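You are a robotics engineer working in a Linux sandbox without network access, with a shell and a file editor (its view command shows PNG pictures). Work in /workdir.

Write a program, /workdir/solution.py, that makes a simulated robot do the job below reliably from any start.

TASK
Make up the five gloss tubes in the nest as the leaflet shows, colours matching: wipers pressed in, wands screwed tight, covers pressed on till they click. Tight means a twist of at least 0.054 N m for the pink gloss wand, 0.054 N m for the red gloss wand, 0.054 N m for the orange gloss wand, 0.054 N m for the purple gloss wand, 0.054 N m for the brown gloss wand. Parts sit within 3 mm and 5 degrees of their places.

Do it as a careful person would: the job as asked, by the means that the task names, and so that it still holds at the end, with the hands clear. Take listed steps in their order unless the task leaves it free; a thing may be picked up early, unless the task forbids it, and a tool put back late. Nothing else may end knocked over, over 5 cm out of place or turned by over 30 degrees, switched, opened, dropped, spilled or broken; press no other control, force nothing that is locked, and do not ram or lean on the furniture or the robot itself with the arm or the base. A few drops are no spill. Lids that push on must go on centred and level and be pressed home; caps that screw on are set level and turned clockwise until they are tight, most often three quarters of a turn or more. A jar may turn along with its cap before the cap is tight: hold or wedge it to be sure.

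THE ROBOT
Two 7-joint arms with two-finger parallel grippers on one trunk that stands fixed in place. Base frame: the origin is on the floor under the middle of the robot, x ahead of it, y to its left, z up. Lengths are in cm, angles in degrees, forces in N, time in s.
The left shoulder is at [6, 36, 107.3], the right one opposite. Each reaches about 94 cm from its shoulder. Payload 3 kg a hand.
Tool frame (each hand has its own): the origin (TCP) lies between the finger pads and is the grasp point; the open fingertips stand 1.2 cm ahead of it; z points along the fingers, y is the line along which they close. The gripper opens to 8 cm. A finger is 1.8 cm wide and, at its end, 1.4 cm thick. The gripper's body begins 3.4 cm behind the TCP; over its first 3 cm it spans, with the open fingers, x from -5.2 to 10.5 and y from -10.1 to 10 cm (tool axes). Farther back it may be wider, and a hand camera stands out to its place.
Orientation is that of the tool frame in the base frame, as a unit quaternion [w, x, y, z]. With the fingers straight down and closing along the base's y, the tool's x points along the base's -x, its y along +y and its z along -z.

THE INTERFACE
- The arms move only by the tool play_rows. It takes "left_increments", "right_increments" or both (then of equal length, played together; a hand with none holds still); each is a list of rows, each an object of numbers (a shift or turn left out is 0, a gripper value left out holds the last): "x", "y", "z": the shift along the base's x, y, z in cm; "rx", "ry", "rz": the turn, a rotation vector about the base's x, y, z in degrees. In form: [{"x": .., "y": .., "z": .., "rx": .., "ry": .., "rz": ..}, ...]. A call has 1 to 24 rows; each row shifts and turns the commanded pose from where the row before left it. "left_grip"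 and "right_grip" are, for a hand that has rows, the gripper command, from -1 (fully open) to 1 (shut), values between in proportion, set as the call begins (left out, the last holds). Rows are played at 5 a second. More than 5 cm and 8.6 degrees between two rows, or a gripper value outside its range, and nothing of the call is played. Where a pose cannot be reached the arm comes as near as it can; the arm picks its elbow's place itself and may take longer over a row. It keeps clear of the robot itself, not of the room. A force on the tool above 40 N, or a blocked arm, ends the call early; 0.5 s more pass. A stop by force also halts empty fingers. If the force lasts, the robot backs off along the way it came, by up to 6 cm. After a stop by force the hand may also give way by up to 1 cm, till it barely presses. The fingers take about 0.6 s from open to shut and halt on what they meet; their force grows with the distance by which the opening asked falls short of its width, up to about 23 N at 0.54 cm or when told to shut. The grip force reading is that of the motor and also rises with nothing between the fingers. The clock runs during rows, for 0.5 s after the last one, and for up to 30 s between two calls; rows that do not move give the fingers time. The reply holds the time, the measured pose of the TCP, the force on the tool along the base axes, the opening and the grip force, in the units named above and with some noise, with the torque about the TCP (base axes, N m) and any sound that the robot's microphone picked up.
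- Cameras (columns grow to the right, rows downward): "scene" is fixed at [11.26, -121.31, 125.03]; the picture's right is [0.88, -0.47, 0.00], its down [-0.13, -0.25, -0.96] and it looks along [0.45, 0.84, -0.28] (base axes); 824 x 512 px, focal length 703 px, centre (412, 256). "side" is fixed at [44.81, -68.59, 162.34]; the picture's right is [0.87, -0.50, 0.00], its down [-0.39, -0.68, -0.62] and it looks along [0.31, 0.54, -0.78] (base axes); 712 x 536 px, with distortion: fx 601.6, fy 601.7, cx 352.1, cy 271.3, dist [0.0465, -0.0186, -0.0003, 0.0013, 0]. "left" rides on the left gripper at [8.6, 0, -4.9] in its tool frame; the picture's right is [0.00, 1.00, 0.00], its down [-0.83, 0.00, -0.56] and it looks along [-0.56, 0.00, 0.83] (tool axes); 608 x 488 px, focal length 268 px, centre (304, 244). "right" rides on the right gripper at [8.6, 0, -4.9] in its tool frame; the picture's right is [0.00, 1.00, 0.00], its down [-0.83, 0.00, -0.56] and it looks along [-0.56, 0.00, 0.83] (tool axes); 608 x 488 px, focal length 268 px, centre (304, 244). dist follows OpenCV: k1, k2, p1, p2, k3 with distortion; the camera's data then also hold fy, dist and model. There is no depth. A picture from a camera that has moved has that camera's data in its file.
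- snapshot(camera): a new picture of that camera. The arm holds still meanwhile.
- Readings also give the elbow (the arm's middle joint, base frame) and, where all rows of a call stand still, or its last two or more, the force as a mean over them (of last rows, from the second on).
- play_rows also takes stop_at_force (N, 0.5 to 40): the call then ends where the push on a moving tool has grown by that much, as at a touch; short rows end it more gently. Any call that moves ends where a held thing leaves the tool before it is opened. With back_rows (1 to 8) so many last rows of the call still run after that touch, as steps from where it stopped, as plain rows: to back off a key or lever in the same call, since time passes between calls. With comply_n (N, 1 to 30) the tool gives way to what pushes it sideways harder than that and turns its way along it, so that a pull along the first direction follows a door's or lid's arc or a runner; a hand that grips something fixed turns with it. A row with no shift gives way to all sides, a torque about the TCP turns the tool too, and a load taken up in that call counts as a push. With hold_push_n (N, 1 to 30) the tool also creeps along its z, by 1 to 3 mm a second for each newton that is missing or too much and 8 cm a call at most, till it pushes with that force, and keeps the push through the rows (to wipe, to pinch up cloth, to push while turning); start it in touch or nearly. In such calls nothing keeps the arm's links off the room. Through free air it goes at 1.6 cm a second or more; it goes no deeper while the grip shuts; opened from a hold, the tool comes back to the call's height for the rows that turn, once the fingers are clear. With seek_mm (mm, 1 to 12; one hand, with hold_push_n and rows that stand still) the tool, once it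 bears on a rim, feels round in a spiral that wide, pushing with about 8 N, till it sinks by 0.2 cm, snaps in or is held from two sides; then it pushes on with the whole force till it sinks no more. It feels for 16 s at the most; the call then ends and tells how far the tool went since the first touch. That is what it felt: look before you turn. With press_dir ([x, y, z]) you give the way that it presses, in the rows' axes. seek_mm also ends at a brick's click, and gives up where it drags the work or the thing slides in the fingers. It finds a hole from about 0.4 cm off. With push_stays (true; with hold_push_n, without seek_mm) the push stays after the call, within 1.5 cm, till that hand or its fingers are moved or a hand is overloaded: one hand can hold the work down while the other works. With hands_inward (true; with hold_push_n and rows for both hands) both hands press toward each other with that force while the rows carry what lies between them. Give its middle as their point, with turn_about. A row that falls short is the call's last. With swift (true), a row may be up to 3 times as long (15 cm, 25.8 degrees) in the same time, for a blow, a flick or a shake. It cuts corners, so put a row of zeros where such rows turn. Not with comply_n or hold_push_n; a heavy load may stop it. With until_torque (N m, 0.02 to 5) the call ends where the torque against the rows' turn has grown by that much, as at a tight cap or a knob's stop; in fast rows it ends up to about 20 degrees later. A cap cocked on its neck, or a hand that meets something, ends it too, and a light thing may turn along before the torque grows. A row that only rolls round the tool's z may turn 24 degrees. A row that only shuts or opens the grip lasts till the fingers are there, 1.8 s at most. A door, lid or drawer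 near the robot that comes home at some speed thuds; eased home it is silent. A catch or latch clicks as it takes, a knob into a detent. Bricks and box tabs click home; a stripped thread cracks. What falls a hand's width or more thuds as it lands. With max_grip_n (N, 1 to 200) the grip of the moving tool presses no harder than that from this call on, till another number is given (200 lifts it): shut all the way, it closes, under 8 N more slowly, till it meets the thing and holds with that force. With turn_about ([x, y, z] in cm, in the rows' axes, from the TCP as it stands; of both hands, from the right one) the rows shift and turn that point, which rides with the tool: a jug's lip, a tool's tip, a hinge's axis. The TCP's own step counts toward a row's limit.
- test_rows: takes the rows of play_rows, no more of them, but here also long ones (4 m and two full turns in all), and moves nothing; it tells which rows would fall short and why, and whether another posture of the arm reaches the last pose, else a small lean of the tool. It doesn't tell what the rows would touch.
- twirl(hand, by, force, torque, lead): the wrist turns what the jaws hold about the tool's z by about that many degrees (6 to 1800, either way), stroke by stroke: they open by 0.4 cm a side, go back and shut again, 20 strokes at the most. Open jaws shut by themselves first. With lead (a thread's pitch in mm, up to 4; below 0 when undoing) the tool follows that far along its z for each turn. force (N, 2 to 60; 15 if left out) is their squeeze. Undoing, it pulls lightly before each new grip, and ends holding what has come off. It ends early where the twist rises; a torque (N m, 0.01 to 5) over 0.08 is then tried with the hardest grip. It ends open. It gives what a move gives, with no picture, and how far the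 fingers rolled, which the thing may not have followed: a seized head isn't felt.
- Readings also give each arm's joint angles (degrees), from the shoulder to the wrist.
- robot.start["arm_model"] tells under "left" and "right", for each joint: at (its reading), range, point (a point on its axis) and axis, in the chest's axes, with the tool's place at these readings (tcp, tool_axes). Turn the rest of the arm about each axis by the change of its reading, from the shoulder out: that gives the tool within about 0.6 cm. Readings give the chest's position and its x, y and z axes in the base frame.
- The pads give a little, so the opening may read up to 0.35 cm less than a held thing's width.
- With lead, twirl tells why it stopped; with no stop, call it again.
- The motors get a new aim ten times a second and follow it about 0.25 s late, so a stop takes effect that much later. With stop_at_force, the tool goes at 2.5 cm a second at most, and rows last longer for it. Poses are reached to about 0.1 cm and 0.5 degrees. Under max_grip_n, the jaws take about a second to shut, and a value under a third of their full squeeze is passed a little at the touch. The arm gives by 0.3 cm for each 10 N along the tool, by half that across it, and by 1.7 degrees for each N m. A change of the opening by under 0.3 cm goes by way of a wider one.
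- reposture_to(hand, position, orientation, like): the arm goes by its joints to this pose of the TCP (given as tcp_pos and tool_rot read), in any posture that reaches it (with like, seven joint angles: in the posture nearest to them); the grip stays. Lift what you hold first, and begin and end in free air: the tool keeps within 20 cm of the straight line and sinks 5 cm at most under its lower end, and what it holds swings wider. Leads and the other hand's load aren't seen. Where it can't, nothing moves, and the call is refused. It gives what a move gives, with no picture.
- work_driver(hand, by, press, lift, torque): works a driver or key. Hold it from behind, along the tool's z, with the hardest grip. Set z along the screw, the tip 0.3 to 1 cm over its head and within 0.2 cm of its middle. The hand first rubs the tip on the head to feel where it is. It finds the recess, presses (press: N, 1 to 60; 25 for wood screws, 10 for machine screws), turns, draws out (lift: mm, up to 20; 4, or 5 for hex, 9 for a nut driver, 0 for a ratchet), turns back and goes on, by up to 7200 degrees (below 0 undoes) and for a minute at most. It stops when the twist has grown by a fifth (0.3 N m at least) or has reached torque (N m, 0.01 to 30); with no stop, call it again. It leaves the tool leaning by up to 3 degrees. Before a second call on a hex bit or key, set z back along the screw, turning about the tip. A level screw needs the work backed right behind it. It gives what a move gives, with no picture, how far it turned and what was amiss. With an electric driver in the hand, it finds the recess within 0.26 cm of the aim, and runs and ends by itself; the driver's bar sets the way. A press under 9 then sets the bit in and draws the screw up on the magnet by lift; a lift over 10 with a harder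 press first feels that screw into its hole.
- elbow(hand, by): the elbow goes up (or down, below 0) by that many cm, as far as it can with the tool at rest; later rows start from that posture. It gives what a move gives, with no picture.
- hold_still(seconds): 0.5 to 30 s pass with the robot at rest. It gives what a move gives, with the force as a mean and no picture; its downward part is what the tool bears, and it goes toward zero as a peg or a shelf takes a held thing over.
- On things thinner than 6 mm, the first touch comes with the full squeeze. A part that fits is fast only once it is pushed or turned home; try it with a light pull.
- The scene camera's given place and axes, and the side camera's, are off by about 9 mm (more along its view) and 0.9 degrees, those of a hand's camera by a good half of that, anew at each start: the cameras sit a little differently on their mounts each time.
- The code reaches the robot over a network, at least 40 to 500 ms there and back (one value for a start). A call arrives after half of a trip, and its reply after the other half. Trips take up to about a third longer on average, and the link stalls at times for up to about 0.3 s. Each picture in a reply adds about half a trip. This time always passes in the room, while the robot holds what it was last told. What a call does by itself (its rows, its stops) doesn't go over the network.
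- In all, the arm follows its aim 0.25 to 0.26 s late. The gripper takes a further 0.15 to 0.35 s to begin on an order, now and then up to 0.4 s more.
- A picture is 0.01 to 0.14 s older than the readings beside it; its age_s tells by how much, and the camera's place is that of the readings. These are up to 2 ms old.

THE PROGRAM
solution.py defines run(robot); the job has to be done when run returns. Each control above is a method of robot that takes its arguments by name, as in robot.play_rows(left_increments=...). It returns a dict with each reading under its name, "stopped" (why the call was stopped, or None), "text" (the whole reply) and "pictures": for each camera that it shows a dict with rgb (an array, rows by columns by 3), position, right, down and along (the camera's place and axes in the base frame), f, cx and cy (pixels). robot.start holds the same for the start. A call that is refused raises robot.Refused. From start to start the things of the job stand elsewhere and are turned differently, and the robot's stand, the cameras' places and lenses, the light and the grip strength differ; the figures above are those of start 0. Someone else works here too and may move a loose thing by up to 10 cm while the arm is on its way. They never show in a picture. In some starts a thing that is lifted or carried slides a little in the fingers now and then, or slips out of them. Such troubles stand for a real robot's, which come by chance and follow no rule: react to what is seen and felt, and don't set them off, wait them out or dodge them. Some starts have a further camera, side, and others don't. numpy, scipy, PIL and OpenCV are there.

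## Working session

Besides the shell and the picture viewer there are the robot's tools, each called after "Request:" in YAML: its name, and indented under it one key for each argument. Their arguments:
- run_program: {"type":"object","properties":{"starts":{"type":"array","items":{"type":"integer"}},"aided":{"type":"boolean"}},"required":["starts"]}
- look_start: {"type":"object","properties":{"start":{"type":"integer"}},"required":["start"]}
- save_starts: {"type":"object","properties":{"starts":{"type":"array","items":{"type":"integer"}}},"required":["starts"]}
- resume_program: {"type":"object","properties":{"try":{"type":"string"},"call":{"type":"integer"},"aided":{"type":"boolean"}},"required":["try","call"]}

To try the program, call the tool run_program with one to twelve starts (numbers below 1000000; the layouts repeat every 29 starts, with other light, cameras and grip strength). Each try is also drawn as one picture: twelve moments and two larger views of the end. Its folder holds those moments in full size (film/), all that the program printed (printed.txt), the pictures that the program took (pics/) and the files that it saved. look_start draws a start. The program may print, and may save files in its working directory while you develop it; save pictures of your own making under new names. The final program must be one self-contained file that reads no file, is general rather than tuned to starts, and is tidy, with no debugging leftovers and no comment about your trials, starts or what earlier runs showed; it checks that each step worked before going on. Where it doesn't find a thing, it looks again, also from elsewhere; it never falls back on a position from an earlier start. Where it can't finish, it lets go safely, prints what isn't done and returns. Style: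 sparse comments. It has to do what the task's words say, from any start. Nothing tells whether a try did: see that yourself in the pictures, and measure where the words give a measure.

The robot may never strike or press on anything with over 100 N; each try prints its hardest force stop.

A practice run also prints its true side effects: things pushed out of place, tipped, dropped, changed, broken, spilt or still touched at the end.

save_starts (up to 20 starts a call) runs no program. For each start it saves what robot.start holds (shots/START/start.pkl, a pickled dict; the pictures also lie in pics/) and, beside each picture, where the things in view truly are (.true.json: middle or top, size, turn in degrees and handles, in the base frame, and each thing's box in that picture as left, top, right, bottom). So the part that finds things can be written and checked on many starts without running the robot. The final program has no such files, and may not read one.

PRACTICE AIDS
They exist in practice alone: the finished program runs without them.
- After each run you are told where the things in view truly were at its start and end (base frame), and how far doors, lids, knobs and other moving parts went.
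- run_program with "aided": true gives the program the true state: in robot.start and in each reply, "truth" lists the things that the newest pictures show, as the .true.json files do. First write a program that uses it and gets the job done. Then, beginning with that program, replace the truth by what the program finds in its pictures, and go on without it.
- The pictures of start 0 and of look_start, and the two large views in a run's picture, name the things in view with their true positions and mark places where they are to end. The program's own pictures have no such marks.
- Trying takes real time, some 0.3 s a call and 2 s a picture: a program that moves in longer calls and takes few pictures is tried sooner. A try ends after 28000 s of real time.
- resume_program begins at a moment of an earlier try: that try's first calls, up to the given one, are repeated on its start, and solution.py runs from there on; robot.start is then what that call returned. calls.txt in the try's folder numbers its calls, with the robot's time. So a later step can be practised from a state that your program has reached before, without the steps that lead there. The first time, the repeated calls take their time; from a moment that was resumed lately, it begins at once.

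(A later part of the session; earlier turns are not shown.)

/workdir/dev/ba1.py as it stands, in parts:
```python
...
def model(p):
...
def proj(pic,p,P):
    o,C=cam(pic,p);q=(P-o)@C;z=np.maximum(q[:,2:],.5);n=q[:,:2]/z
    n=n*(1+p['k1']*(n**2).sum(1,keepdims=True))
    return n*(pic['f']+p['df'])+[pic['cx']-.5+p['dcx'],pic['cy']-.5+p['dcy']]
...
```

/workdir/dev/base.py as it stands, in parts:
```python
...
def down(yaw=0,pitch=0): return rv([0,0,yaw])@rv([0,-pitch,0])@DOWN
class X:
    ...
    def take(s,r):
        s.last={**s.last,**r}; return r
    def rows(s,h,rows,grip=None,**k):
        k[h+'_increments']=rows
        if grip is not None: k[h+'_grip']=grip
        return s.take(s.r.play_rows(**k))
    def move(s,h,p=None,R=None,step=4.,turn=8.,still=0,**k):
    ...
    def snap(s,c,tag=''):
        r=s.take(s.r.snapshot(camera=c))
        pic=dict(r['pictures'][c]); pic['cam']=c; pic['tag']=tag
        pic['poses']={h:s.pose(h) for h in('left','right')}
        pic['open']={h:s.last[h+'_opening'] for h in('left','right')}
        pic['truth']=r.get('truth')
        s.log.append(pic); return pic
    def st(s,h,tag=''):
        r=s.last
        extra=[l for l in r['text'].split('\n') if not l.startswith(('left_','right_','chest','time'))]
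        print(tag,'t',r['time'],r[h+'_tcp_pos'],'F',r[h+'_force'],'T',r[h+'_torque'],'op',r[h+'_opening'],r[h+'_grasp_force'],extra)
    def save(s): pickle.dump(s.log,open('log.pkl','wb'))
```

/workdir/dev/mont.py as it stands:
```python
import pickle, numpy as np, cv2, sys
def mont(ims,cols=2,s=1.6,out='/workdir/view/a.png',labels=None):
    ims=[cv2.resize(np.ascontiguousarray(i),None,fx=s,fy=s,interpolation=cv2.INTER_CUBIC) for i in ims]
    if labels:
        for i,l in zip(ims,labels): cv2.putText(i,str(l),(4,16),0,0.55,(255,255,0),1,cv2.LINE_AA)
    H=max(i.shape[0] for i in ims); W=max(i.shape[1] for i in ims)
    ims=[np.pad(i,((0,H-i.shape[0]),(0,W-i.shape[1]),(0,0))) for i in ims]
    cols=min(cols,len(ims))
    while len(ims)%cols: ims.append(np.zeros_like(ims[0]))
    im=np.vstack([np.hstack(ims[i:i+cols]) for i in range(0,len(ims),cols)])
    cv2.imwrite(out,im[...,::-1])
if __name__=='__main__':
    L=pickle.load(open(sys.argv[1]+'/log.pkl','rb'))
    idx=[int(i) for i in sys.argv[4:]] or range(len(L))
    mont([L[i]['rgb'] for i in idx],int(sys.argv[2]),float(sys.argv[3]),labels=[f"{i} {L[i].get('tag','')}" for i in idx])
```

View /workdir/view/a.png

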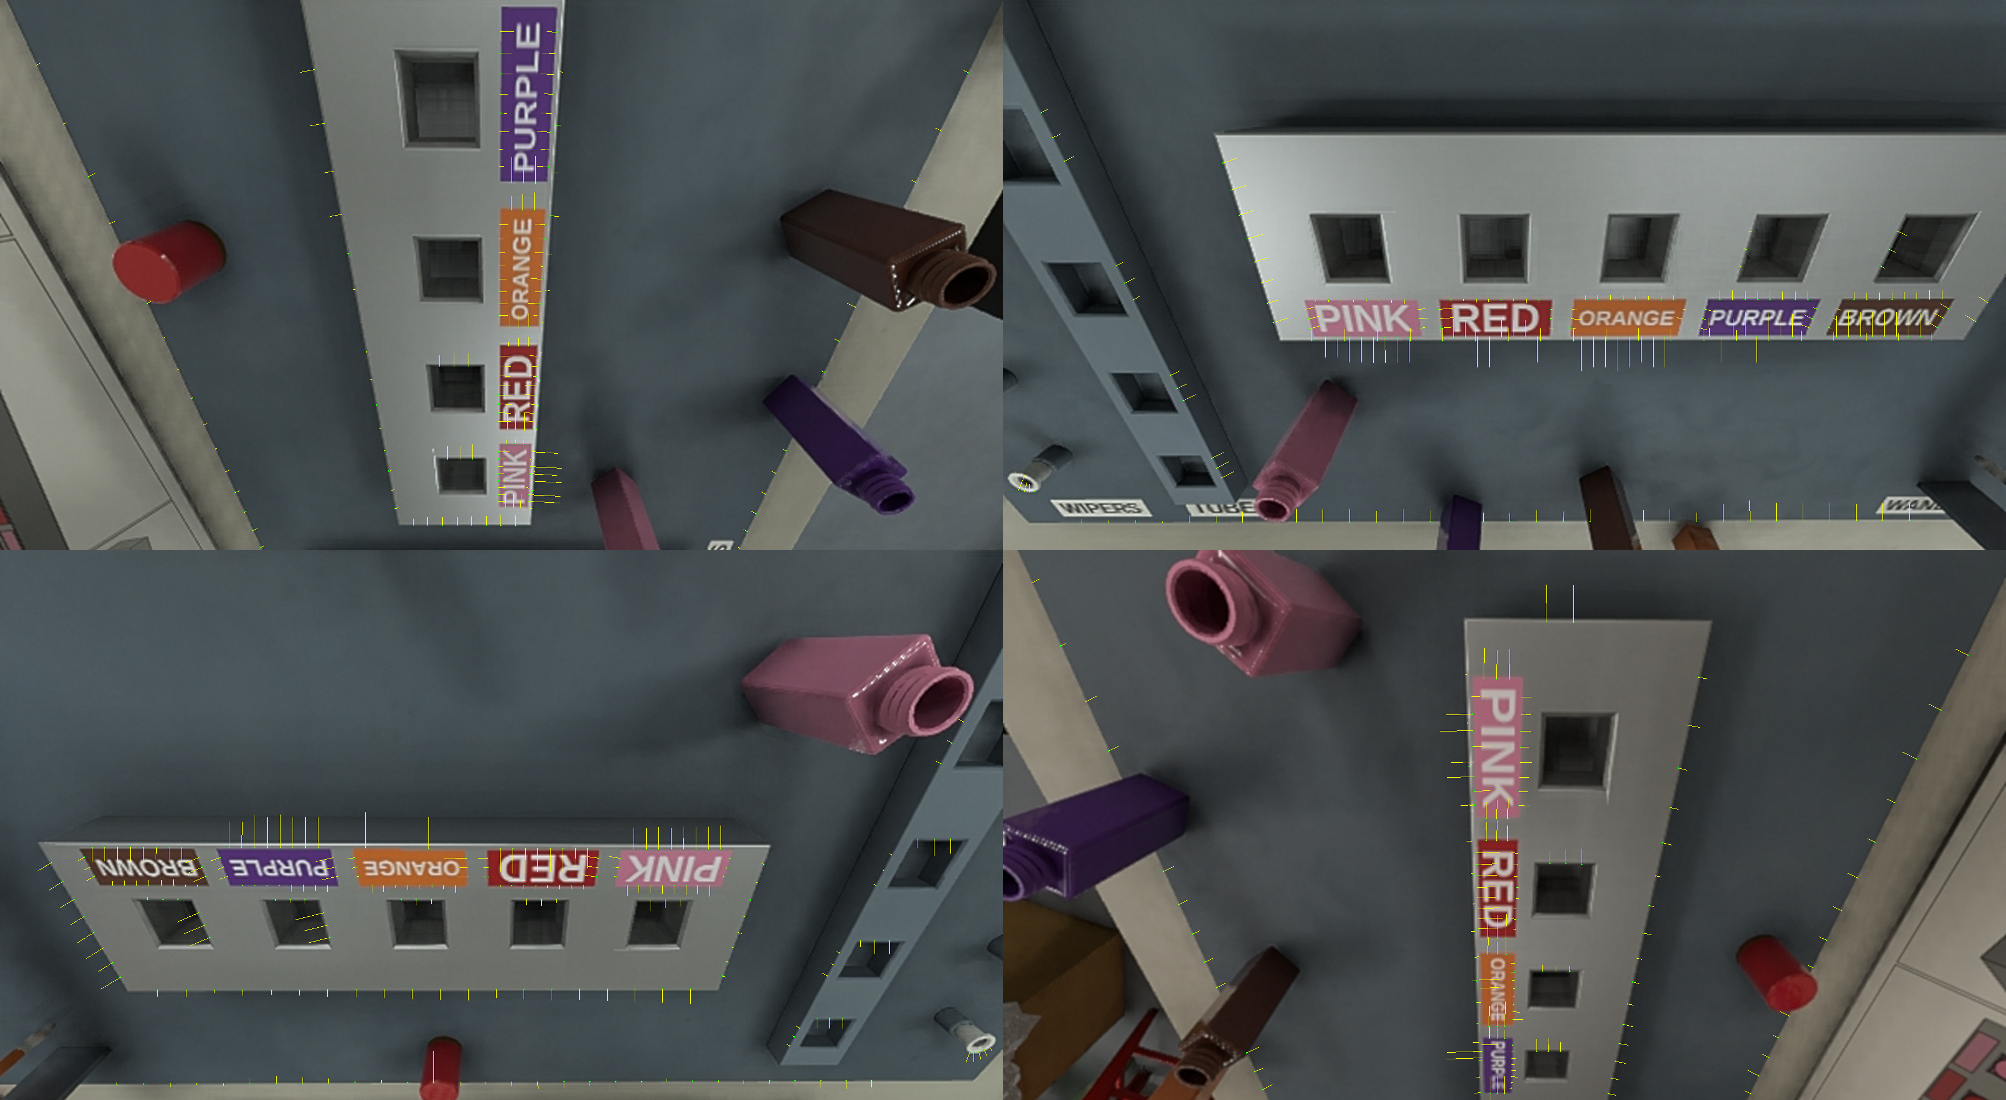

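```bash
cd /workdir; cat >> dev/base.py <<'E'
    def still(s,t=.5): return s.take(s.r.hold_still(seconds=t))
    def fine(s,h,p,R,n=2):
        s.move(h,p,R,still=2)
        for i in range(n): s.move(h,p,R,still=2)
    def grip(s,h,w,**k):
        return s.rows(h,[{'x':0}]*3,grip=float(1-w/4),**k)
E
cat dev/base.py > solution.py; cat >> solution.py <<'E'
def run(robot):
    x=X(robot); h='left'
    x.move('right',[45,-40,108],down(0))
    x.move(h,[64,2.5,92],down(-45)); x.st(h,'arr')
    for i in range(3): x.still(); x.st(h,'still')
    for i in range(3): x.rows(h,[{'x':0}]); x.st(h,'zero')
    for i in range(4): x.rows(h,[{'x':0.03}]); x.st(h,'+.03x')
    for i in range(3): x.rows(h,[{'y':0.1}]); x.st(h,'+.1y')
    for i in range(3): x.move(h,[64,2.5,88],down(-45)); x.st(h,'go')
    x.grip(h,4); x.fine(h,[64,2.5,80.8],down(-45)); x.st(h,'at'); x.snap(h,'pre')
    x.grip(h,0); x.st(h,'grip'); x.snap(h,'grip')
    x.move(h,[64,2.5,88],down(-45)); x.snap(h,'lift')
    N=np.array([72.53,-.93,0])
    x.fine(h,N+[0,0,85],down(0)); x.st(h,'above'); x.snap(h,'above')
    x.move(h,N+[0,0,80],down(0),step=.4,stop_at_force=4); x.st(h,'in'); x.snap(h,'in')
    x.grip(h,4); x.move(h,N+[0,0,90],down(0)); x.snap(h,'placed')
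    W=np.array([70.48,18.57,0])
    x.move(h,W+[0,0,90],down(0)); x.fine(h,W+[0,0,81],down(0)); x.snap(h,'wiper')
    x.fine(h,W+[0,0,79.2],down(0)); x.st(h,'w');x.snap(h,'wiper')
    x.grip(h,0,max_grip_n=10); x.st(h,'wgrip');x.snap(h,'wgrip')
    x.move(h,W+[0,0,82],down(0),step=.5); x.st(h,'wlift');x.snap(h,'wlift')
    x.move(h,W+[0,0,90],down(0)); x.move(h,N+[0,0,90],down(0))
    x.fine(h,N+[0,0,86.3],down(0)); x.st(h,'above'); x.snap(h,'above')
    x.save()
E
```

```text
(no output)
```

Request:
run_program:
  starts: [0]
  aided: true

```text
start 0: the program ran to its end; ended at 81 s after 55 calls; force stops 0; side effects: gloss wiper orange is still touched; picture: runs/005_start0/film.png
truly, at the start (base frame, cm): pink gloss tube middle [64.0, 2.5, 79.6], turned 45.0 degrees; red gloss tube middle [58.9, 27.1, 78.7], turned 9.0 degrees; orange gloss tube middle [52.2, -19.1, 78.7], turned -18.0 degrees; purple gloss tube middle [55.9, -3.7, 79.6], turned -119.0 degrees; brown gloss tube middle [58.2, -12.0, 79.6], turned 124.0 degrees; wiper middle [60.5, 18.5, 77.7], turned 90.0 degrees; pink gloss wand middle [75.5, -32.5, 80.2], turned 90.0 degrees; pink cover middle [90.2, -42.2, 76.1], turned -86.0 degrees; wiper middle [65.5, 18.5, 77.7], turned 90.0 degrees; red gloss wand middle [60.5, -32.5, 80.2], turned 90.0 degrees; red cover middle [83.2, -10.9, 77.6], turned -103.0 degrees; wiper middle [70.5, 18.5, 77.7], turned 90.0 degrees; orange gloss wand middle [80.5, -32.5, 80.2], turned 90.0 degrees; orange cover middle [65.4, -36.3, 77.6], turned -59.0 degrees; wiper middle [75.5, 18.5, 77.7], turned 90.0 degrees; purple gloss wand middle [65.5, -32.5, 80.2], turned 90.0 degrees
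truly, at the end (base frame, cm): pink gloss tube middle [72.5, -0.9, 80.4], turned 90.0 degrees; red gloss tube middle [58.9, 27.1, 78.7], turned 9.0 degrees; orange gloss tube middle [52.2, -19.1, 78.7], turned -18.0 degrees; purple gloss tube middle [55.9, -3.7, 79.6], turned -119.0 degrees; brown gloss tube middle [58.2, -12.0, 79.6], turned 124.0 degrees; wiper middle [60.5, 18.5, 77.7], turned 90.0 degrees; pink gloss wand middle [75.5, -32.5, 80.2], turned 90.0 degrees; pink cover middle [90.2, -42.2, 76.1], turned -86.0 degrees; wiper middle [65.5, 18.5, 77.7], turned 90.0 degrees; red gloss wand middle [60.5, -32.5, 80.2], turned 90.0 degrees; red cover middle [83.2, -10.9, 77.6], turned -103.0 degrees; wiper middle [72.6, -1.0, 84.9], turned 90.0 degrees; orange gloss wand middle [80.5, -32.5, 80.2], turned 90.0 degrees; orange cover middle [65.4, -36.3, 77.6], turned -59.0 degrees; wiper middle [75.5, 18.5, 77.7], turned 90.0 degrees; purple gloss wand middle [65.5, -32.5, 80.2], turned 90.0 degrees
220.0, -140.0]"]
+.1y t 17.6 [64.13, 2.53, 92.03] F [-0.4, -0.7, 0.9] T [0.0, 0.0, 0.01] op 8.01 0.0 ["left joints allow a turn about the tool's z of: [220.0, -140.0]"]
+.1y t 18.8 [64.1, 2.69, 92.02] F [-0.2, 0.2, 0.7] T [0.0, 0.02, -0.01] op 8.01 0.0 ["left joints allow a turn about the tool's z of: [220.0, -140.0]"]
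+.1y t 20.1 [64.14, 2.76, 92.02] F [-0.5, 0.7, -0.7] T [0.02, -0.02, -0.01] op 8.01 0.0 ["left joints allow a turn about the tool's z of: [220.0, -140.0]"]
go t 21.5 [63.97, 2.58, 88.02] F [-0.4, -0.5, 0.6] T [0.01, -0.03, 0.0] op 8.01 0.1 ["left joints allow a turn about the tool's z of: [220.0, -160.0]"]
go t 22.6 [64.04, 2.53, 87.89] F [0.6, 0.3, -0.3] T [0.01, 0.03, -0.03] op 8.01 0.0 ["left joints allow a turn about the tool's z of: [220.0, -160.0]"]
go t 23.8 [63.95, 2.45, 88.13] F [-0.1, 1.4, 1.0] T [0.01, -0.02, 0.0] op 8.01 0.1 ["left joints allow a turn about the tool's z of: [220.0, -160.0]"]
at t 30.8 [63.93, 2.48, 80.81] F [0.4, -0.5, -0.1] T [0.03, 0.01, -0.01] op 4.0 0.1 ["left joints allow a turn about the tool's z of: [220.0, -160.0]"]
grip t 33.5 [63.93, 2.48, 80.81] F [-0.6, 0.4, -0.5] T [-0.01, 0.01, 0.0] op 1.98 23.4 ["left joints allow a turn about the tool's z of: [220.0, -160.0]"]
above t 42.1 [72.59, -0.88, 85.02] F [0.0, 0.5, -0.5] T [0.0, -0.01, -0.05] op 1.98 23.4 ["left joints allow a turn about the tool's z of: [260.0, -100.0]"]
STOP stopped in row 11 (left hand): the force on the tool changed by as much as was asked; the commanded pose now lies on the row's line, as far along as the tool got
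in t 45.9 [72.5, -0.99, 81.59] F [-0.7, -1.0, 0.9] T [-0.07, 0.04, 0.03] op 1.98 23.5 ["left joints allow a turn about the tool's z of: [260.0, -100.0]", "stopped in row 11 (left hand): the force on the tool changed by as much as was asked; the commanded pose now lies on the row's line, as far along as the tool got"]
w t 63.9 [70.45, 18.61, 79.18] F [0.0, -0.2, -0.4] T [-0.02, 0.01, 0.0] op 3.97 0.0 ["left joints allow a turn about the tool's z of: [250.0, -130.0]"]
wgrip t 67.8 [70.44, 18.6, 79.18] F [0.1, -0.2, -0.5] T [0.0, 0.0, 0.01] op 1.28 8.0 ["left joints allow a turn about the tool's z of: [250.0, -130.0]"]
wlift t 70.8 [70.52, 18.53, 81.97] F [-0.1, 0.5, -0.4] T [0.02, 0.01, 0.01] op 1.27 8.9 ["left joints allow a turn about the tool's z of: [250.0, -130.0]"]
above t 79.9 [72.57, -0.94, 86.35] F [0.0, -0.2, -0.4] T [-0.02, 0.02, 0.02] op 1.27 8.9 ["left joints allow a turn about the tool's z of: [260.0, -100.0]"]
```

```bash
cd /workdir; sed -i "s/if not l.startswith(('left_','right_','chest','time'))\]/if not l.startswith(('left_','right_','chest','time')) and 'joints allow' not in l]/" dev/base.py; head -14 runs/005_start0/printed.txt | cut -c1-60; python3 dev/mont.py runs/005_start0 4 .85
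```

```text
arr t 3.6 [64.07, 2.56, 91.94] F [0.2, 0.3, 0.2] T [0.03, -0
still t 5.1 [64.07, 2.57, 91.95] F [-0.4, 0.1, 0.5] T [-0.01
still t 6.6 [64.07, 2.57, 91.94] F [0.5, 0.3, 0.4] T [0.03, 
still t 8.1 [64.07, 2.57, 91.94] F [0.2, 0.6, 0.5] T [-0.01,
zero t 9.2 [64.07, 2.57, 91.94] F [-0.3, 0.0, -0.8] T [0.03,
zero t 10.5 [64.07, 2.57, 91.94] F [-0.2, -0.1, 0.4] T [0.01
zero t 11.8 [64.07, 2.57, 91.94] F [0.2, 0.2, -0.6] T [-0.03
+.03x t 12.9 [64.07, 2.57, 91.94] F [0.0, 0.3, -0.3] T [0.03
+.03x t 14.1 [64.08, 2.57, 92.03] F [-0.6, 0.8, 0.8] T [0.0,
+.03x t 15.2 [64.14, 2.53, 92.04] F [-0.6, 0.0, -0.3] T [-0.
+.03x t 16.4 [64.13, 2.53, 92.03] F [0.0, -0.4, -0.1] T [-0.
+.1y t 17.6 [64.13, 2.53, 92.03] F [-0.4, -0.7, 0.9] T [0.0,
+.1y t 18.8 [64.1, 2.69, 92.02] F [-0.2, 0.2, 0.7] T [0.0, 0
+.1y t 20.1 [64.14, 2.76, 92.02] F [-0.5, 0.7, -0.7] T [0.02
```

View /workdir/view/a.png

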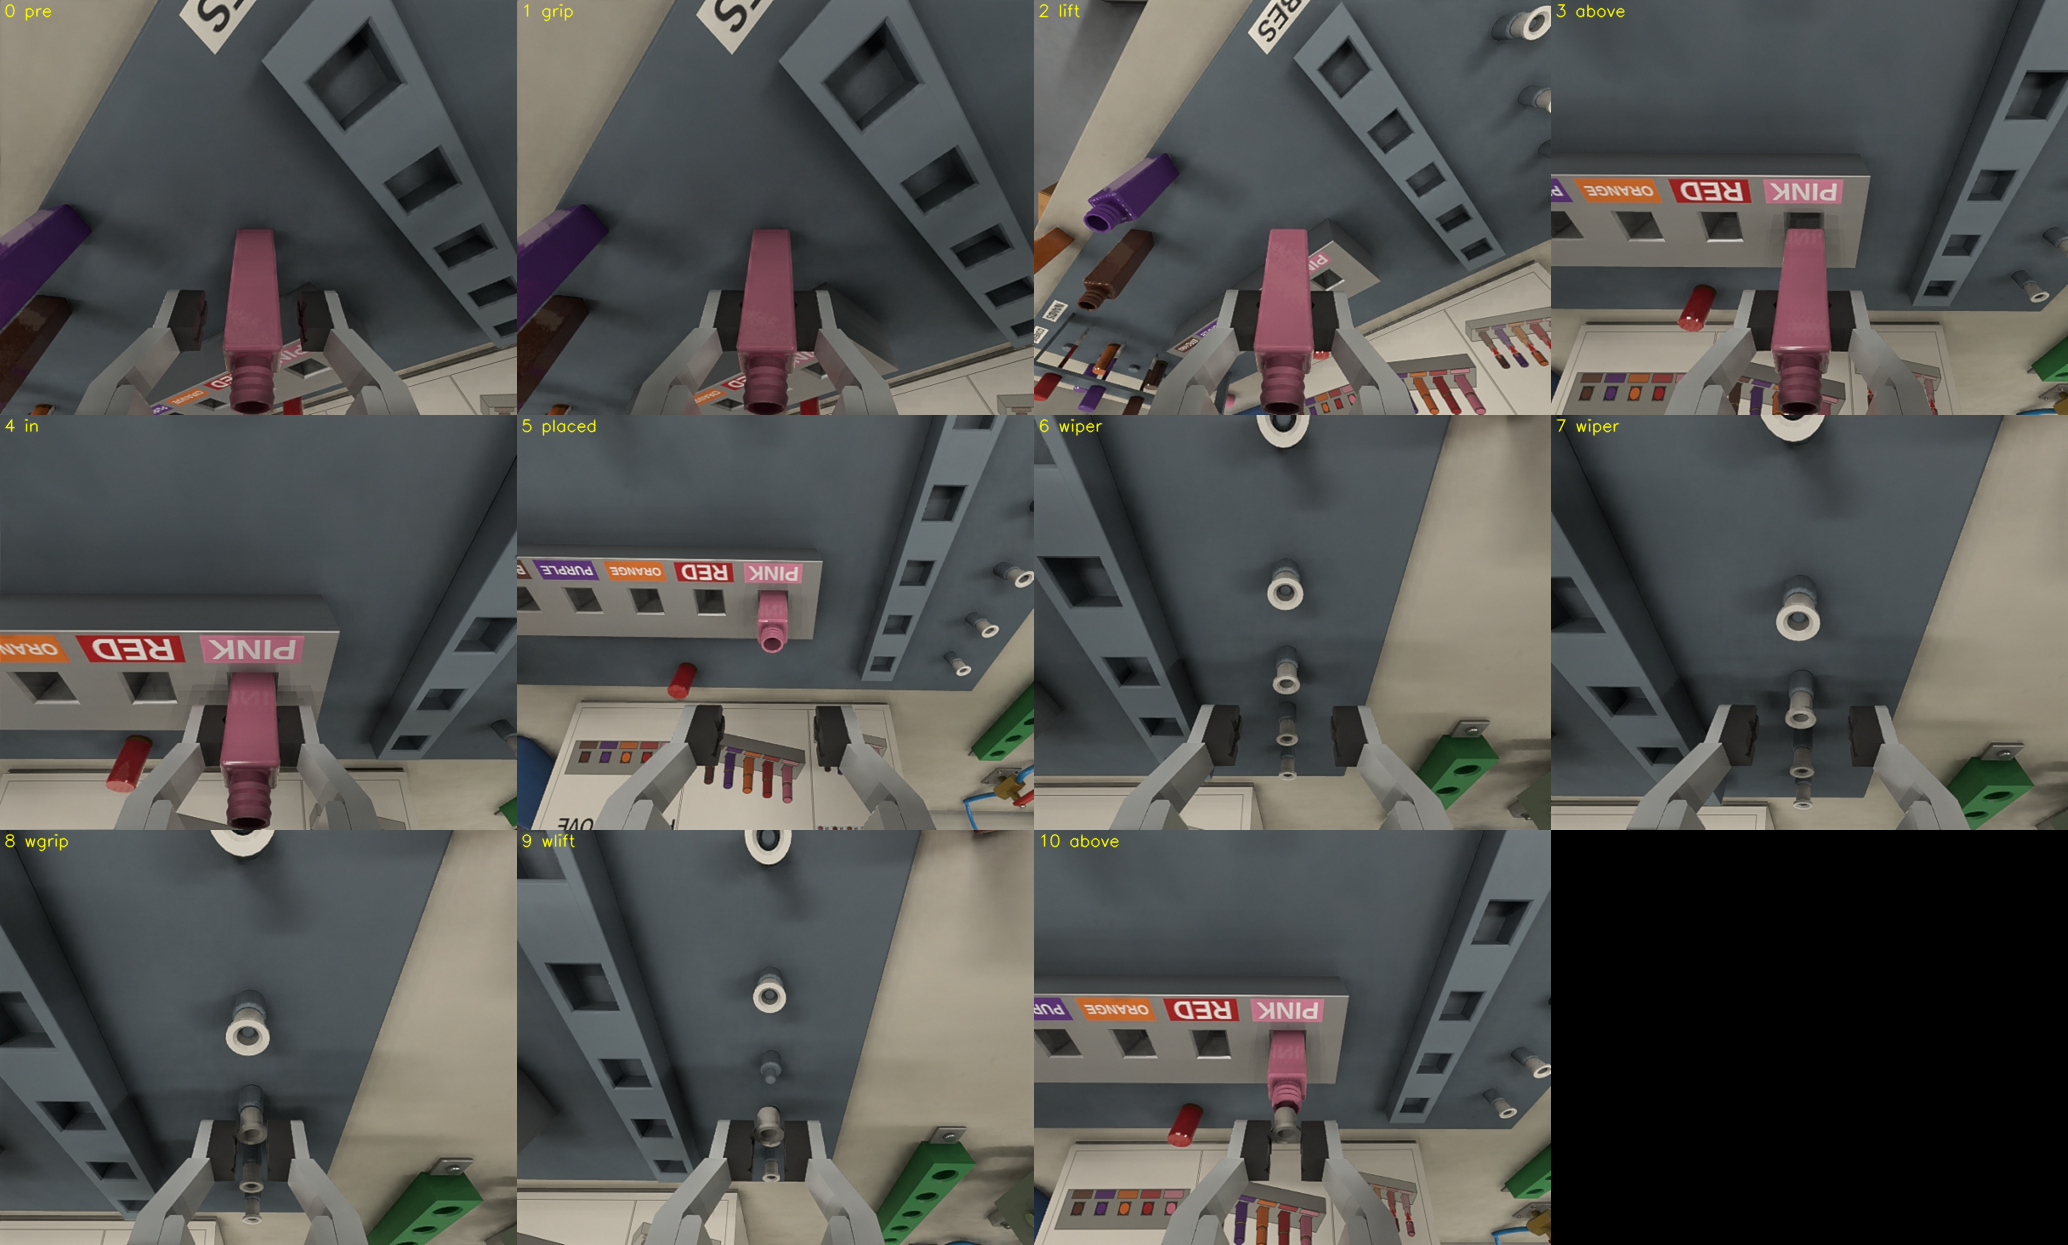

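```bash
cd /workdir; python3 - <<'E'
import pickle, numpy as np
from scipy.spatial.transform import Rotation as Rot
L=pickle.load(open('/workdir/runs/005_start0/log.pkl','rb'))
for p in L:
    C=np.array([p['right'],p['down'],p['along']]).T
    t,R=p['poses'][p['cam']]
    print(p['cam'],p['f'],np.round(R.T@(p['position']-t),3).tolist(),np.round(Rot.from_matrix(R.T@C).as_euler('xyz',degrees=True),2).tolist(),p['age_s'])
E
cat dev/base.py > solution.py; cat >> solution.py <<'E'
def run(robot):
    x=X(robot); h='left'
    N=np.array([72.53,-.93,0])
    x.rows(h,[{'x':-.03}])
    for i in range(17):
        x.rows(h,[{'z':-.1}]+[{'x':0}]*3); x.st(h,str(i))
        if i in(4,9): x.snap(h,str(i))
        if x.last[h+'_force'][2]>12: break
    x.snap(h,'end')
    x.grip(h,3,max_grip_n=200); x.move(h,N+[0,0,87],down(0)); x.snap(h,'released')
    print([t for t in x.last['truth'] if t['name']=='wiper'])
    x.grip(h,0); x.fine(h,N+[0,0,86.3],down(0))
    for i in range(25):
        x.rows(h,[{'z':-.1}]+[{'x':0}]*3); x.st(h,str(i))
        if x.last[h+'_force'][2]>28: break
    x.snap(h,'pressed')
    x.move(h,N+[0,0,87],down(0)); x.grip(h,5); x.snap(h,'released')
    x.move(h,N+[0,0,84],down(0));  x.snap(h,'released')
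    x.move(h,N+[0,0,90],down(0))
    x.save()
E
```

```text
left 268.5 [8.667, -0.006, -4.906] [-34.24, 0.08, 90.06] 0.065
left 268.5 [8.674, -0.013, -4.896] [-34.24, 0.08, 90.06] 0.089
left 268.5 [8.604, -0.044, -4.971] [-34.26, 0.21, 90.04] 0.074
left 268.5 [8.65, 0.006, -4.92] [-34.34, 0.09, 90.06] 0.088
left 268.5 [8.611, 0.045, -4.934] [-34.27, 0.02, 90.0] 0.071
left 268.5 [8.62, 0.059, -4.94] [-34.27, 0.04, 90.15] 0.093
left 268.5 [8.63, 0.04, -4.93] [-34.37, 0.06, 90.09] 0.093
left 268.5 [8.661, 0.03, -4.919] [-34.33, 0.04, 90.08] 0.084
left 268.5 [8.651, 0.03, -4.929] [-34.34, 0.03, 90.09] 0.077
left 268.5 [8.63, 0.04, -4.926] [-34.24, 0.13, 90.1] 0.091
left 268.5 [8.641, -0.0, -4.922] [-34.22, 0.06, 90.02] 0.08
```

Request:
resume_program:
  try: "runs/005_start0"
  call: 55
  aided: true

```text
start 0: the program ran to its end; ended at 180 s after 60 calls; force stops 0; side effects: none; picture: runs/006_start0/film.png
truly, at the start (base frame, cm): pink gloss tube middle [64.0, 2.5, 79.6], turned 45.0 degrees; red gloss tube middle [58.9, 27.1, 78.7], turned 9.0 degrees; orange gloss tube middle [52.2, -19.1, 78.7], turned -18.0 degrees; purple gloss tube middle [55.9, -3.7, 79.6], turned -119.0 degrees; brown gloss tube middle [58.2, -12.0, 79.6], turned 124.0 degrees; wiper middle [60.5, 18.5, 77.7], turned 90.0 degrees; pink gloss wand middle [75.5, -32.5, 80.2], turned 90.0 degrees; pink cover middle [90.2, -42.2, 76.1], turned -86.0 degrees; wiper middle [65.5, 18.5, 77.7], turned 90.0 degrees; red gloss wand middle [60.5, -32.5, 80.2], turned 90.0 degrees; red cover middle [83.2, -10.9, 77.6], turned -103.0 degrees; wiper middle [70.5, 18.5, 77.7], turned 90.0 degrees; orange gloss wand middle [80.5, -32.5, 80.2], turned 90.0 degrees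; orange cover middle [65.4, -36.3, 77.6], turned -59.0 degrees; wiper middle [75.5, 18.5, 77.7], turned 90.0 degrees; purple gloss wand middle [65.5, -32.5, 80.2], turned 90.0 degrees
truly, at the end (base frame, cm): pink gloss tube middle [72.6, -1.0, 80.4], turned 90.0 degrees; red gloss tube middle [58.9, 27.1, 78.7], turned 9.0 degrees; orange gloss tube middle [52.2, -19.1, 78.7], turned -18.0 degrees; purple gloss tube middle [55.9, -3.7, 79.6], turned -119.0 degrees; brown gloss tube middle [58.2, -12.0, 79.6], turned 124.0 degrees; wiper middle [60.5, 18.5, 77.7], turned 90.0 degrees; pink gloss wand middle [75.5, -32.5, 80.2], turned 90.0 degrees; pink cover middle [90.2, -42.2, 76.1], turned -86.0 degrees; wiper middle [65.5, 18.5, 77.7], turned 90.0 degrees; red gloss wand middle [60.5, -32.5, 80.2], turned 90.0 degrees; red cover middle [83.2, -10.9, 77.6], turned -103.0 degrees; wiper middle [72.6, -1.0, 83.7], turned 92.0 degrees; orange gloss wand middle [80.5, -32.5, 80.2], turned 90.0 degrees; orange cover middle [65.4, -36.3, 77.6], turned -59.0 degrees; wiper middle [75.5, 18.5, 77.7], turned 90.0 degrees; purple gloss wand middle [65.5, -32.5, 80.2], turned 90.0 degrees
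 0, 'foot_top_z': [77.1, 78.2]}, {'name': 'wiper', 'centre': [72.5, -0.9, 83.8], 'size': [1.3, 1.3, 1.2], 'yaw': 92.0, 'tilt': 0, 'foot_top_z': [83.2, 84.4]}, {'name': 'wiper', 'centre': [75.5, 18.5, 77.7], 'size': [1.3, 1.3, 1.2], 'yaw': 90.0, 'tilt': 0, 'foot_top_z': [77.1, 78.2]}]
0 t 128.0 [72.53, -0.94, 86.2] F [0.7, 0.0, 0.4] T [-0.01, 0.0, 0.01] op 0.0 18.5 []
1 t 129.8 [72.54, -0.94, 86.08] F [0.0, -0.4, 0.6] T [0.0, 0.0, -0.03] op 0.0 18.4 []
2 t 131.7 [72.56, -0.95, 85.98] F [-0.2, 0.2, 0.2] T [0.02, 0.01, 0.0] op 0.0 18.0 []
3 t 133.4 [72.55, -0.93, 85.9] F [-0.2, 0.1, -0.1] T [0.01, 0.0, 0.01] op 0.0 18.1 []
4 t 135.2 [72.54, -0.92, 85.8] F [0.4, 0.1, 0.1] T [-0.04, 0.02, 0.02] op 0.0 18.1 []
5 t 137.0 [72.54, -0.95, 85.71] F [-0.3, -0.8, -0.4] T [0.02, 0.0, -0.04] op 0.0 18.3 []
6 t 138.8 [72.54, -0.94, 85.6] F [0.4, 0.1, 0.2] T [0.01, 0.05, 0.01] op 0.0 17.9 []
7 t 140.6 [72.54, -0.94, 85.56] F [0.3, -0.3, 1.7] T [0.02, 0.02, -0.03] op 0.0 18.3 []
8 t 142.4 [72.54, -0.97, 85.47] F [-0.6, 0.0, 3.7] T [0.03, 0.05, 0.03] op 0.0 17.9 ['heard: snap']
9 t 144.2 [72.55, -0.98, 85.47] F [-0.7, -0.9, 4.3] T [-0.01, -0.01, -0.02] op 0.0 18.3 []
10 t 146.1 [72.57, -1.0, 85.47] F [-2.1, 0.7, 5.5] T [-0.01, 0.02, -0.01] op 0.0 17.8 []
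11 t 147.9 [72.54, -0.99, 85.46] F [-0.4, -0.2, 7.1] T [0.03, 0.0, -0.02] op 0.0 17.6 []
12 t 149.7 [72.61, -1.01, 85.48] F [-1.5, 1.0, 8.6] T [0.02, 0.04, -0.01] op 0.0 18.3 []
13 t 151.4 [72.61, -1.02, 85.48] F [-1.5, 0.0, 8.3] T [0.01, 0.03, 0.04] op 0.0 18.7 []
14 t 153.2 [72.62, -1.0, 85.47] F [-2.5, 1.1, 12.3] T [0.0, 0.06, -0.01] op 0.0 18.1 []
15 t 155.0 [72.62, -1.04, 85.47] F [-2.4, 1.7, 12.3] T [0.02, 0.04, 0.02] op 0.0 18.2 []
16 t 156.8 [72.65, -1.08, 85.47] F [-2.3, 1.0, 15.1] T [0.04, 0.07, -0.01] op 0.0 18.4 []
17 t 158.6 [72.64, -1.04, 85.47] F [-1.8, 0.8, 15.8] T [0.02, 0.05, 0.03] op 0.0 18.1 []
18 t 160.4 [72.7, -1.06, 85.47] F [-3.2, 0.3, 17.8] T [0.01, 0.04, 0.03] op 0.0 18.0 []
19 t 162.2 [72.68, -1.08, 85.46] F [-3.0, 1.3, 19.1] T [0.02, 0.06, -0.01] op 0.0 17.9 []
20 t 164.0 [72.69, -1.07, 85.46] F [-4.3, -0.2, 20.4] T [0.03, 0.11, 0.02] op 0.0 18.1 []
21 t 165.8 [72.67, -1.08, 85.47] F [-4.2, 2.1, 21.7] T [0.06, 0.09, -0.01] op 0.0 18.2 []
22 t 167.7 [72.67, -1.08, 85.47] F [-3.4, 1.6, 22.5] T [0.04, 0.1, 0.02] op 0.0 17.6 []
23 t 169.4 [72.71, -1.09, 85.47] F [-5.3, 2.3, 25.5] T [0.0, 0.1, -0.02] op 0.0 17.9 []
24 t 171.2 [72.75, -1.1, 85.45] F [-5.3, 3.8, 26.1] T [0.03, 0.13, 0.02] op 0.0 18.2 []
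```

```bash
cd /workdir; head -17 runs/006_start0/printed.txt | cut -c1-120; python3 - <<'E'
import sys,pickle; sys.path.insert(0,'dev')
from mont import mont
L=pickle.load(open('runs/006_start0/log.pkl','rb'))
mont([p['rgb'][240:440,210:390] for p in L],4,2.6,labels=[p['tag'] for p in L])
E
```

```text
0 t 83.6 [72.51, -0.9, 86.21] F [0.0, 0.2, -0.2] T [0.03, 0.0, -0.02] op 1.24 9.4 []
1 t 85.4 [72.52, -0.9, 86.11] F [0.0, -0.1, 0.8] T [-0.03, -0.02, 0.01] op 1.24 9.4 []
2 t 87.3 [72.5, -0.9, 86.02] F [-0.5, 0.0, 0.3] T [0.01, -0.01, -0.01] op 1.24 9.0 []
3 t 89.0 [72.52, -0.9, 85.92] F [-0.2, 0.5, -0.4] T [0.0, -0.01, 0.0] op 1.24 9.3 []
4 t 90.8 [72.5, -0.91, 85.83] F [-0.2, 0.2, 0.2] T [-0.01, -0.03, 0.0] op 1.24 8.9 []
5 t 93.4 [72.5, -0.93, 85.7] F [0.4, 1.0, -0.1] T [-0.02, 0.03, 0.03] op 1.24 9.0 []
6 t 95.3 [72.5, -0.91, 85.61] F [-0.2, 0.3, -0.1] T [0.01, 0.04, -0.02] op 1.24 9.1 []
7 t 97.1 [72.51, -0.91, 85.52] F [0.1, -0.1, -0.4] T [0.0, 0.01, -0.01] op 1.24 9.0 []
8 t 98.9 [72.52, -0.92, 85.44] F [0.6, 0.2, 0.7] T [-0.04, -0.01, -0.03] op 1.24 9.1 []
9 t 100.7 [72.52, -0.91, 85.33] F [0.9, -0.2, -0.2] T [0.02, -0.03, 0.02] op 1.24 9.1 []
10 t 103.2 [72.53, -0.92, 85.31] F [0.7, -0.6, 1.7] T [0.0, 0.01, 0.02] op 1.24 8.6 []
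11 t 105.0 [72.53, -0.92, 85.31] F [-0.4, -0.8, 3.1] T [0.03, 0.01, 0.06] op 1.24 9.6 []
12 t 106.8 [72.55, -0.94, 85.31] F [-0.8, 0.1, 6.1] T [0.01, 0.01, 0.0] op 1.24 9.1 []
13 t 108.6 [72.57, -0.96, 85.3] F [-1.5, 0.3, 7.2] T [0.0, 0.02, -0.01] op 1.24 9.5 []
14 t 110.3 [72.59, -0.99, 85.31] F [-1.8, 1.3, 9.3] T [0.02, 0.01, -0.01] op 1.24 9.2 []
15 t 112.2 [72.57, -0.99, 85.31] F [-2.5, 0.5, 11.1] T [0.0, 0.04, 0.02] op 1.24 8.7 []
16 t 114.0 [72.56, -0.98, 85.3] F [-0.8, 0.1, 11.8] T [0.02, 0.01, 0.0] op 1.24 9.1 []
```

View /workdir/view/a.png

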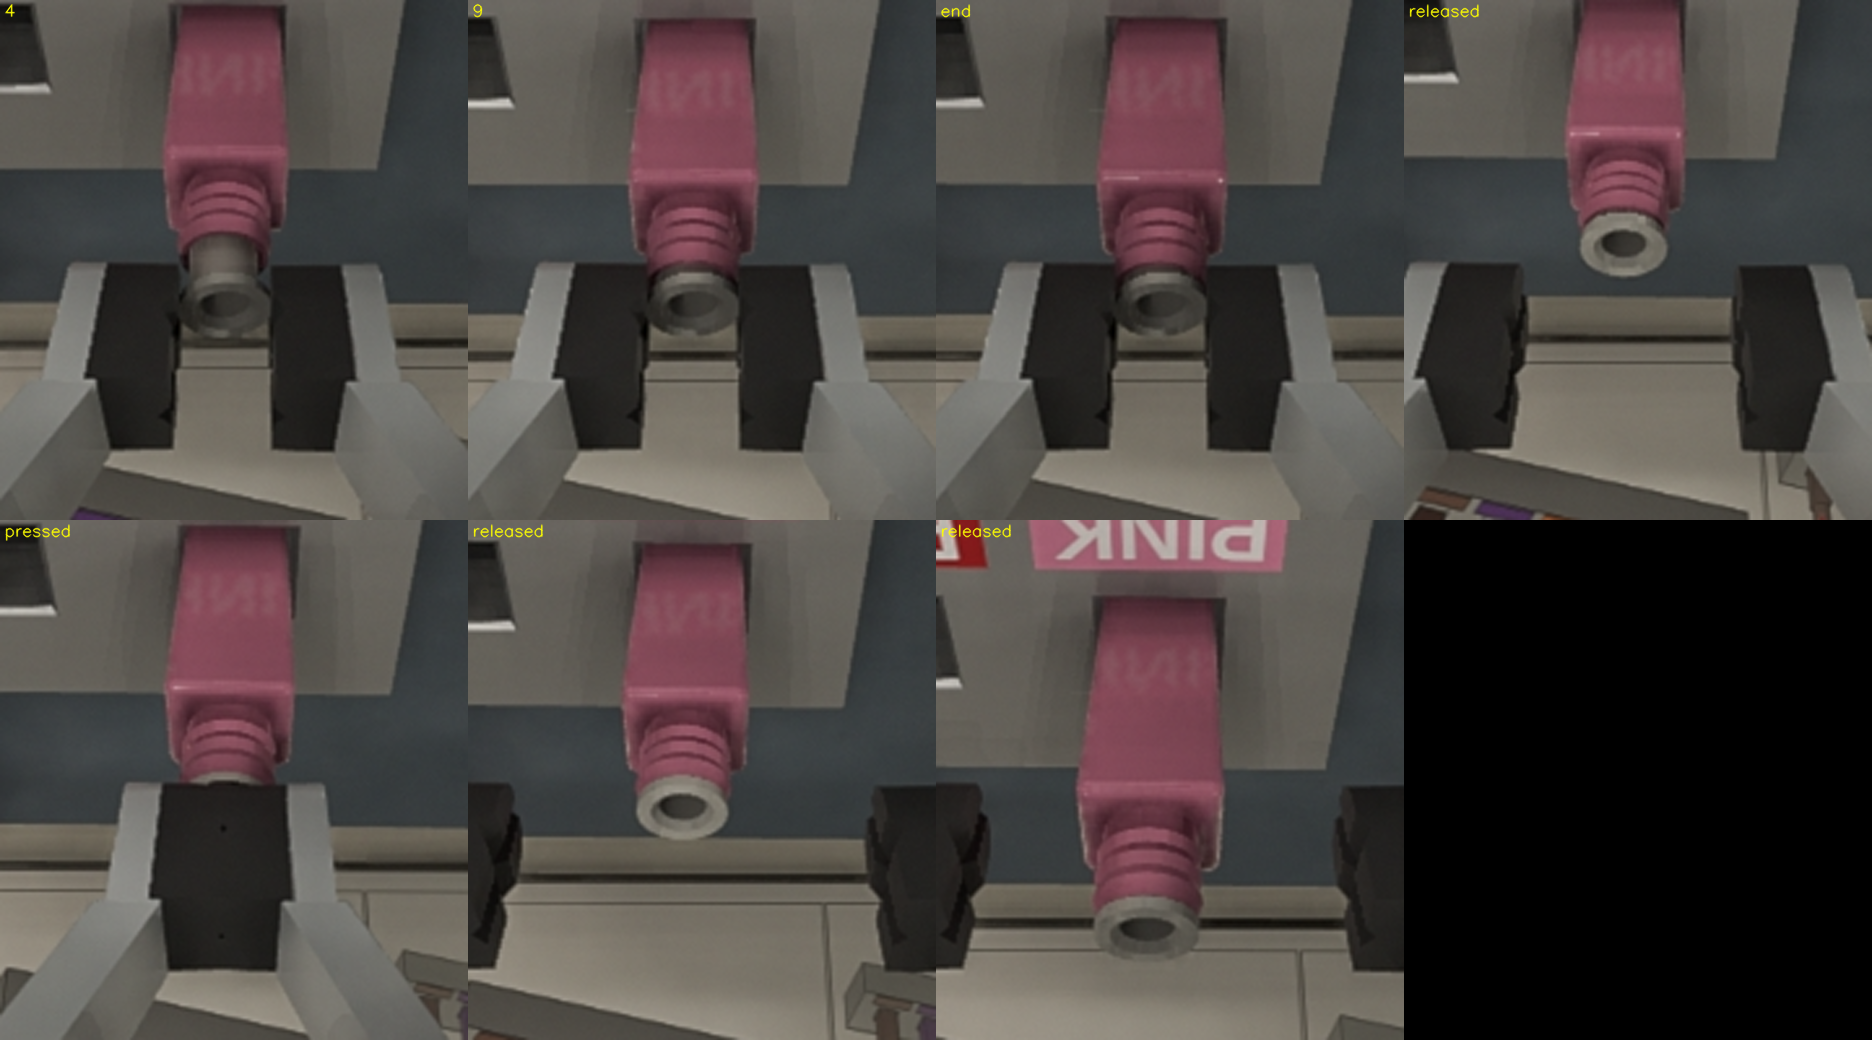

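```bash
cd /workdir; cat >> dev/ba1.py <<'E'
print('per view free pose vs. tcp-derived difference')
P,T,G=model(p)
rel={h:[] for h in('left','right')}
for pic in L:
    C=np.array([pic['right'],pic['down'],pic['along']]).T;t,R=pic['poses'][pic['cam']]
    rel[pic['cam']].append(np.r_[C.T@(t-pic['position']),Rot.from_matrix(C.T@R).as_quat()])
A=[];B=[]
for pic,(ok,u,n,sg) in zip(L,M):
    h=pic['cam'][0];ks=[h+str(i) for i in range(6)]
    ok=ok&(G!=3)
    def res(v):
        q={**p,**dict(zip(ks,v))}
        return ((proj(pic,q,P[ok])-u[ok])*n[ok]).sum(1)+q['bias']*sg[ok]
    v0=np.array([p[k] for k in ks]);s=least_squares(res,v0,loss='cauchy',f_scale=.2)
    C=np.array([pic['right'],pic['down'],pic['along']]).T;t,R=pic['poses'][pic['cam']]
    m=np.mean(rel[pic['cam']],0)
    dt=C.T@(t-pic['position'])-m[:3]; dr=(Rot.from_matrix(C.T@R)*Rot.from_quat(m[3:]).inv()).as_rotvec(degrees=True)
    d=s.x-v0; dtv=d[:3]+np.cross(np.radians(d[3:]),m[:3])
    A.append(np.r_[dtv,d[3:]]);B.append(np.r_[dt,dr])
    print(np.round(A[-1],2),np.round(B[-1],2),round(np.median(abs(res(v0))),2),round(np.median(abs(s.fun)),2))
A=np.array(A);B=np.array(B);print(A.std(0),B.std(0),(A-B).std(0))
E
python3 dev/ba1.py k1 df dcx dcy | tail -25
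cat dev/base.py > solution.py; cat >> solution.py <<'E'
def run(robot):
    x=X(robot); h='right'
    x.move('left',[50,30,105],down(0))
    N=np.array([72.55,-.96,0]); W=np.array([75.58,-32.42,0])
    x.move(h,W+[0,0,92],down(90)); x.grip(h,4); x.fine(h,W+[0,0,83.4],down(90)); x.snap(h,'wand')
    x.grip(h,0); x.st(h,'grip'); x.move(h,W+[0,0,91.5],down(90),step=1); x.snap(h,'lift')
    x.move(h,N+[0,0,93],down(0)); x.fine(h,N+[0,0,91.7],down(0)); x.snap(h,'above'); x.st(h)
    x.move(h,N+[0,0,85.6],down(0),step=.4,stop_at_force=3); x.st(h,'in'); x.snap(h,'in')
    for i in range(20):
        x.rows(h,[{'z':-.1}]+[{'x':0}]*3); x.st(h,str(i))
        if x.last[h+'_force'][2]>4: break
    x.snap(h,'set')
    for i in range(10):
        x.rows(h,[{'rz':-10}]+[{'x':0}]*3); x.st(h,str(i)); print([(t['centre'],t['yaw'],t['tilt']) for t in x.last['truth'] if t['name'] in('pink gloss wand','pink gloss tube')])
    x.save()
E
```

```text
5 277 0.16410530099671095
per view free pose vs. tcp-derived difference
[0.   0.01 0.01 0.   0.03 0.03] [-0.01 -0.02 -0.02 -0.08  0.27  0.36] 0.19 0.09
[ 0.01 -0.04 -0.01 -0.12 -0.02 -0.01] [ 0.01 -0.07  0.07 -0.    0.29  0.39] 0.13 0.12
[-0.    0.06  0.03 -0.    0.    0.  ] [-0.02  0.01  0.01 -0.02  0.27  0.33] 0.13 0.1
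[-0.07  0.04  0.   -0.    0.17  0.02] [ 0.04  0.03 -0.01 -0.15  0.14  0.3 ] 0.51 0.11
[-0.   -0.01 -0.03 -0.04 -0.01 -0.04] [-0.02  0.01 -0.01  0.    0.19  0.23] 0.19 0.11
[ 0.04 -0.    0.03  0.04 -0.   -0.05] [ 0.    0.01 -0.   -0.04  0.26  0.2 ] 0.22 0.1
[-0.    0.02  0.01  0.05  0.02 -0.01] [ 0.   -0.   -0.01 -0.04  0.13  0.17] 0.08 0.07
[-0.05  0.01  0.03 -0.02  0.11 -0.05] [-0.03  0.01  0.02  0.02  0.13  0.2 ] 0.12 0.08
[-0.03  0.01  0.01 -0.02  0.11 -0.05] [-0.03  0.02 -0.01 -0.1   0.12  0.18] 0.14 0.06
[ 0.03 -0.05 -0.03 -0.13 -0.05 -0.02] [ 0.   -0.02 -0.02 -0.13  0.09  0.14] 0.11 0.08
[ 0.05  0.1   0.06  0.21 -0.08 -0.05] [ 0.04  0.03 -0.01  0.04  0.05  0.25] 0.14 0.06
[ 0.02  0.    0.03 -0.08 -0.01 -0.03] [ 0.03  0.    0.06 -0.11 -0.01 -0.04] 0.13 0.08
[ 0.    0.   -0.01 -0.01 -0.01 -0.02] [ 0.05 -0.01 -0.   -0.14 -0.02 -0.05] 0.09 0.09
[-0.03  0.05  0.01 -0.01  0.03  0.05] [-0.03  0.03  0.04  0.27  0.19  0.1 ] 0.24 0.1
[-0.03  0.   -0.01  0.08  0.14  0.07] [ 0.03 -0.04  0.   -0.2   0.03  0.07] 0.22 0.08
[ 0.02 -0.01 -0.01 -0.   -0.05  0.02] [ 0.05  0.03  0.   -0.14 -0.09 -0.04] 0.18 0.09
[ 0.02  0.02  0.01  0.05 -0.02  0.01] [ 0.04  0.02 -0.02  0.06 -0.01 -0.08] 0.15 0.09
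[-0.01  0.02  0.03  0.05 -0.02  0.01] [-0.03  0.01  0.01  0.09 -0.09 -0.01] 0.12 0.08
[-0.01 -0.    0.02 -0.04  0.03  0.02] [-0.01  0.03  0.01 -0.02  0.    0.08] 0.15 0.11
[-0.02  0.02  0.02  0.06  0.07  0.06] [-0.04 -0.05 -0.15 -0.02  0.01  0.07] 0.22 0.08
[-0.02  0.02  0.02  0.09  0.    0.05] [-0.03 -0.04  0.03  0.07 -0.    0.05] 0.15 0.09
[ 0.   -0.02  0.    0.07 -0.01 -0.06] [-0.06  0.01  0.01  0.09 -0.01  0.01] 0.23 0.1
[0.02879082 0.03148109 0.01992539 0.07331304 0.06200732 0.03816055] [0.03258089 0.02856229 0.04066377 0.10332326 0.11622238 0.13617497] [0.03691233 0.03146765 0.04560778 0.11202872 0.12336603 0.14658494]
```

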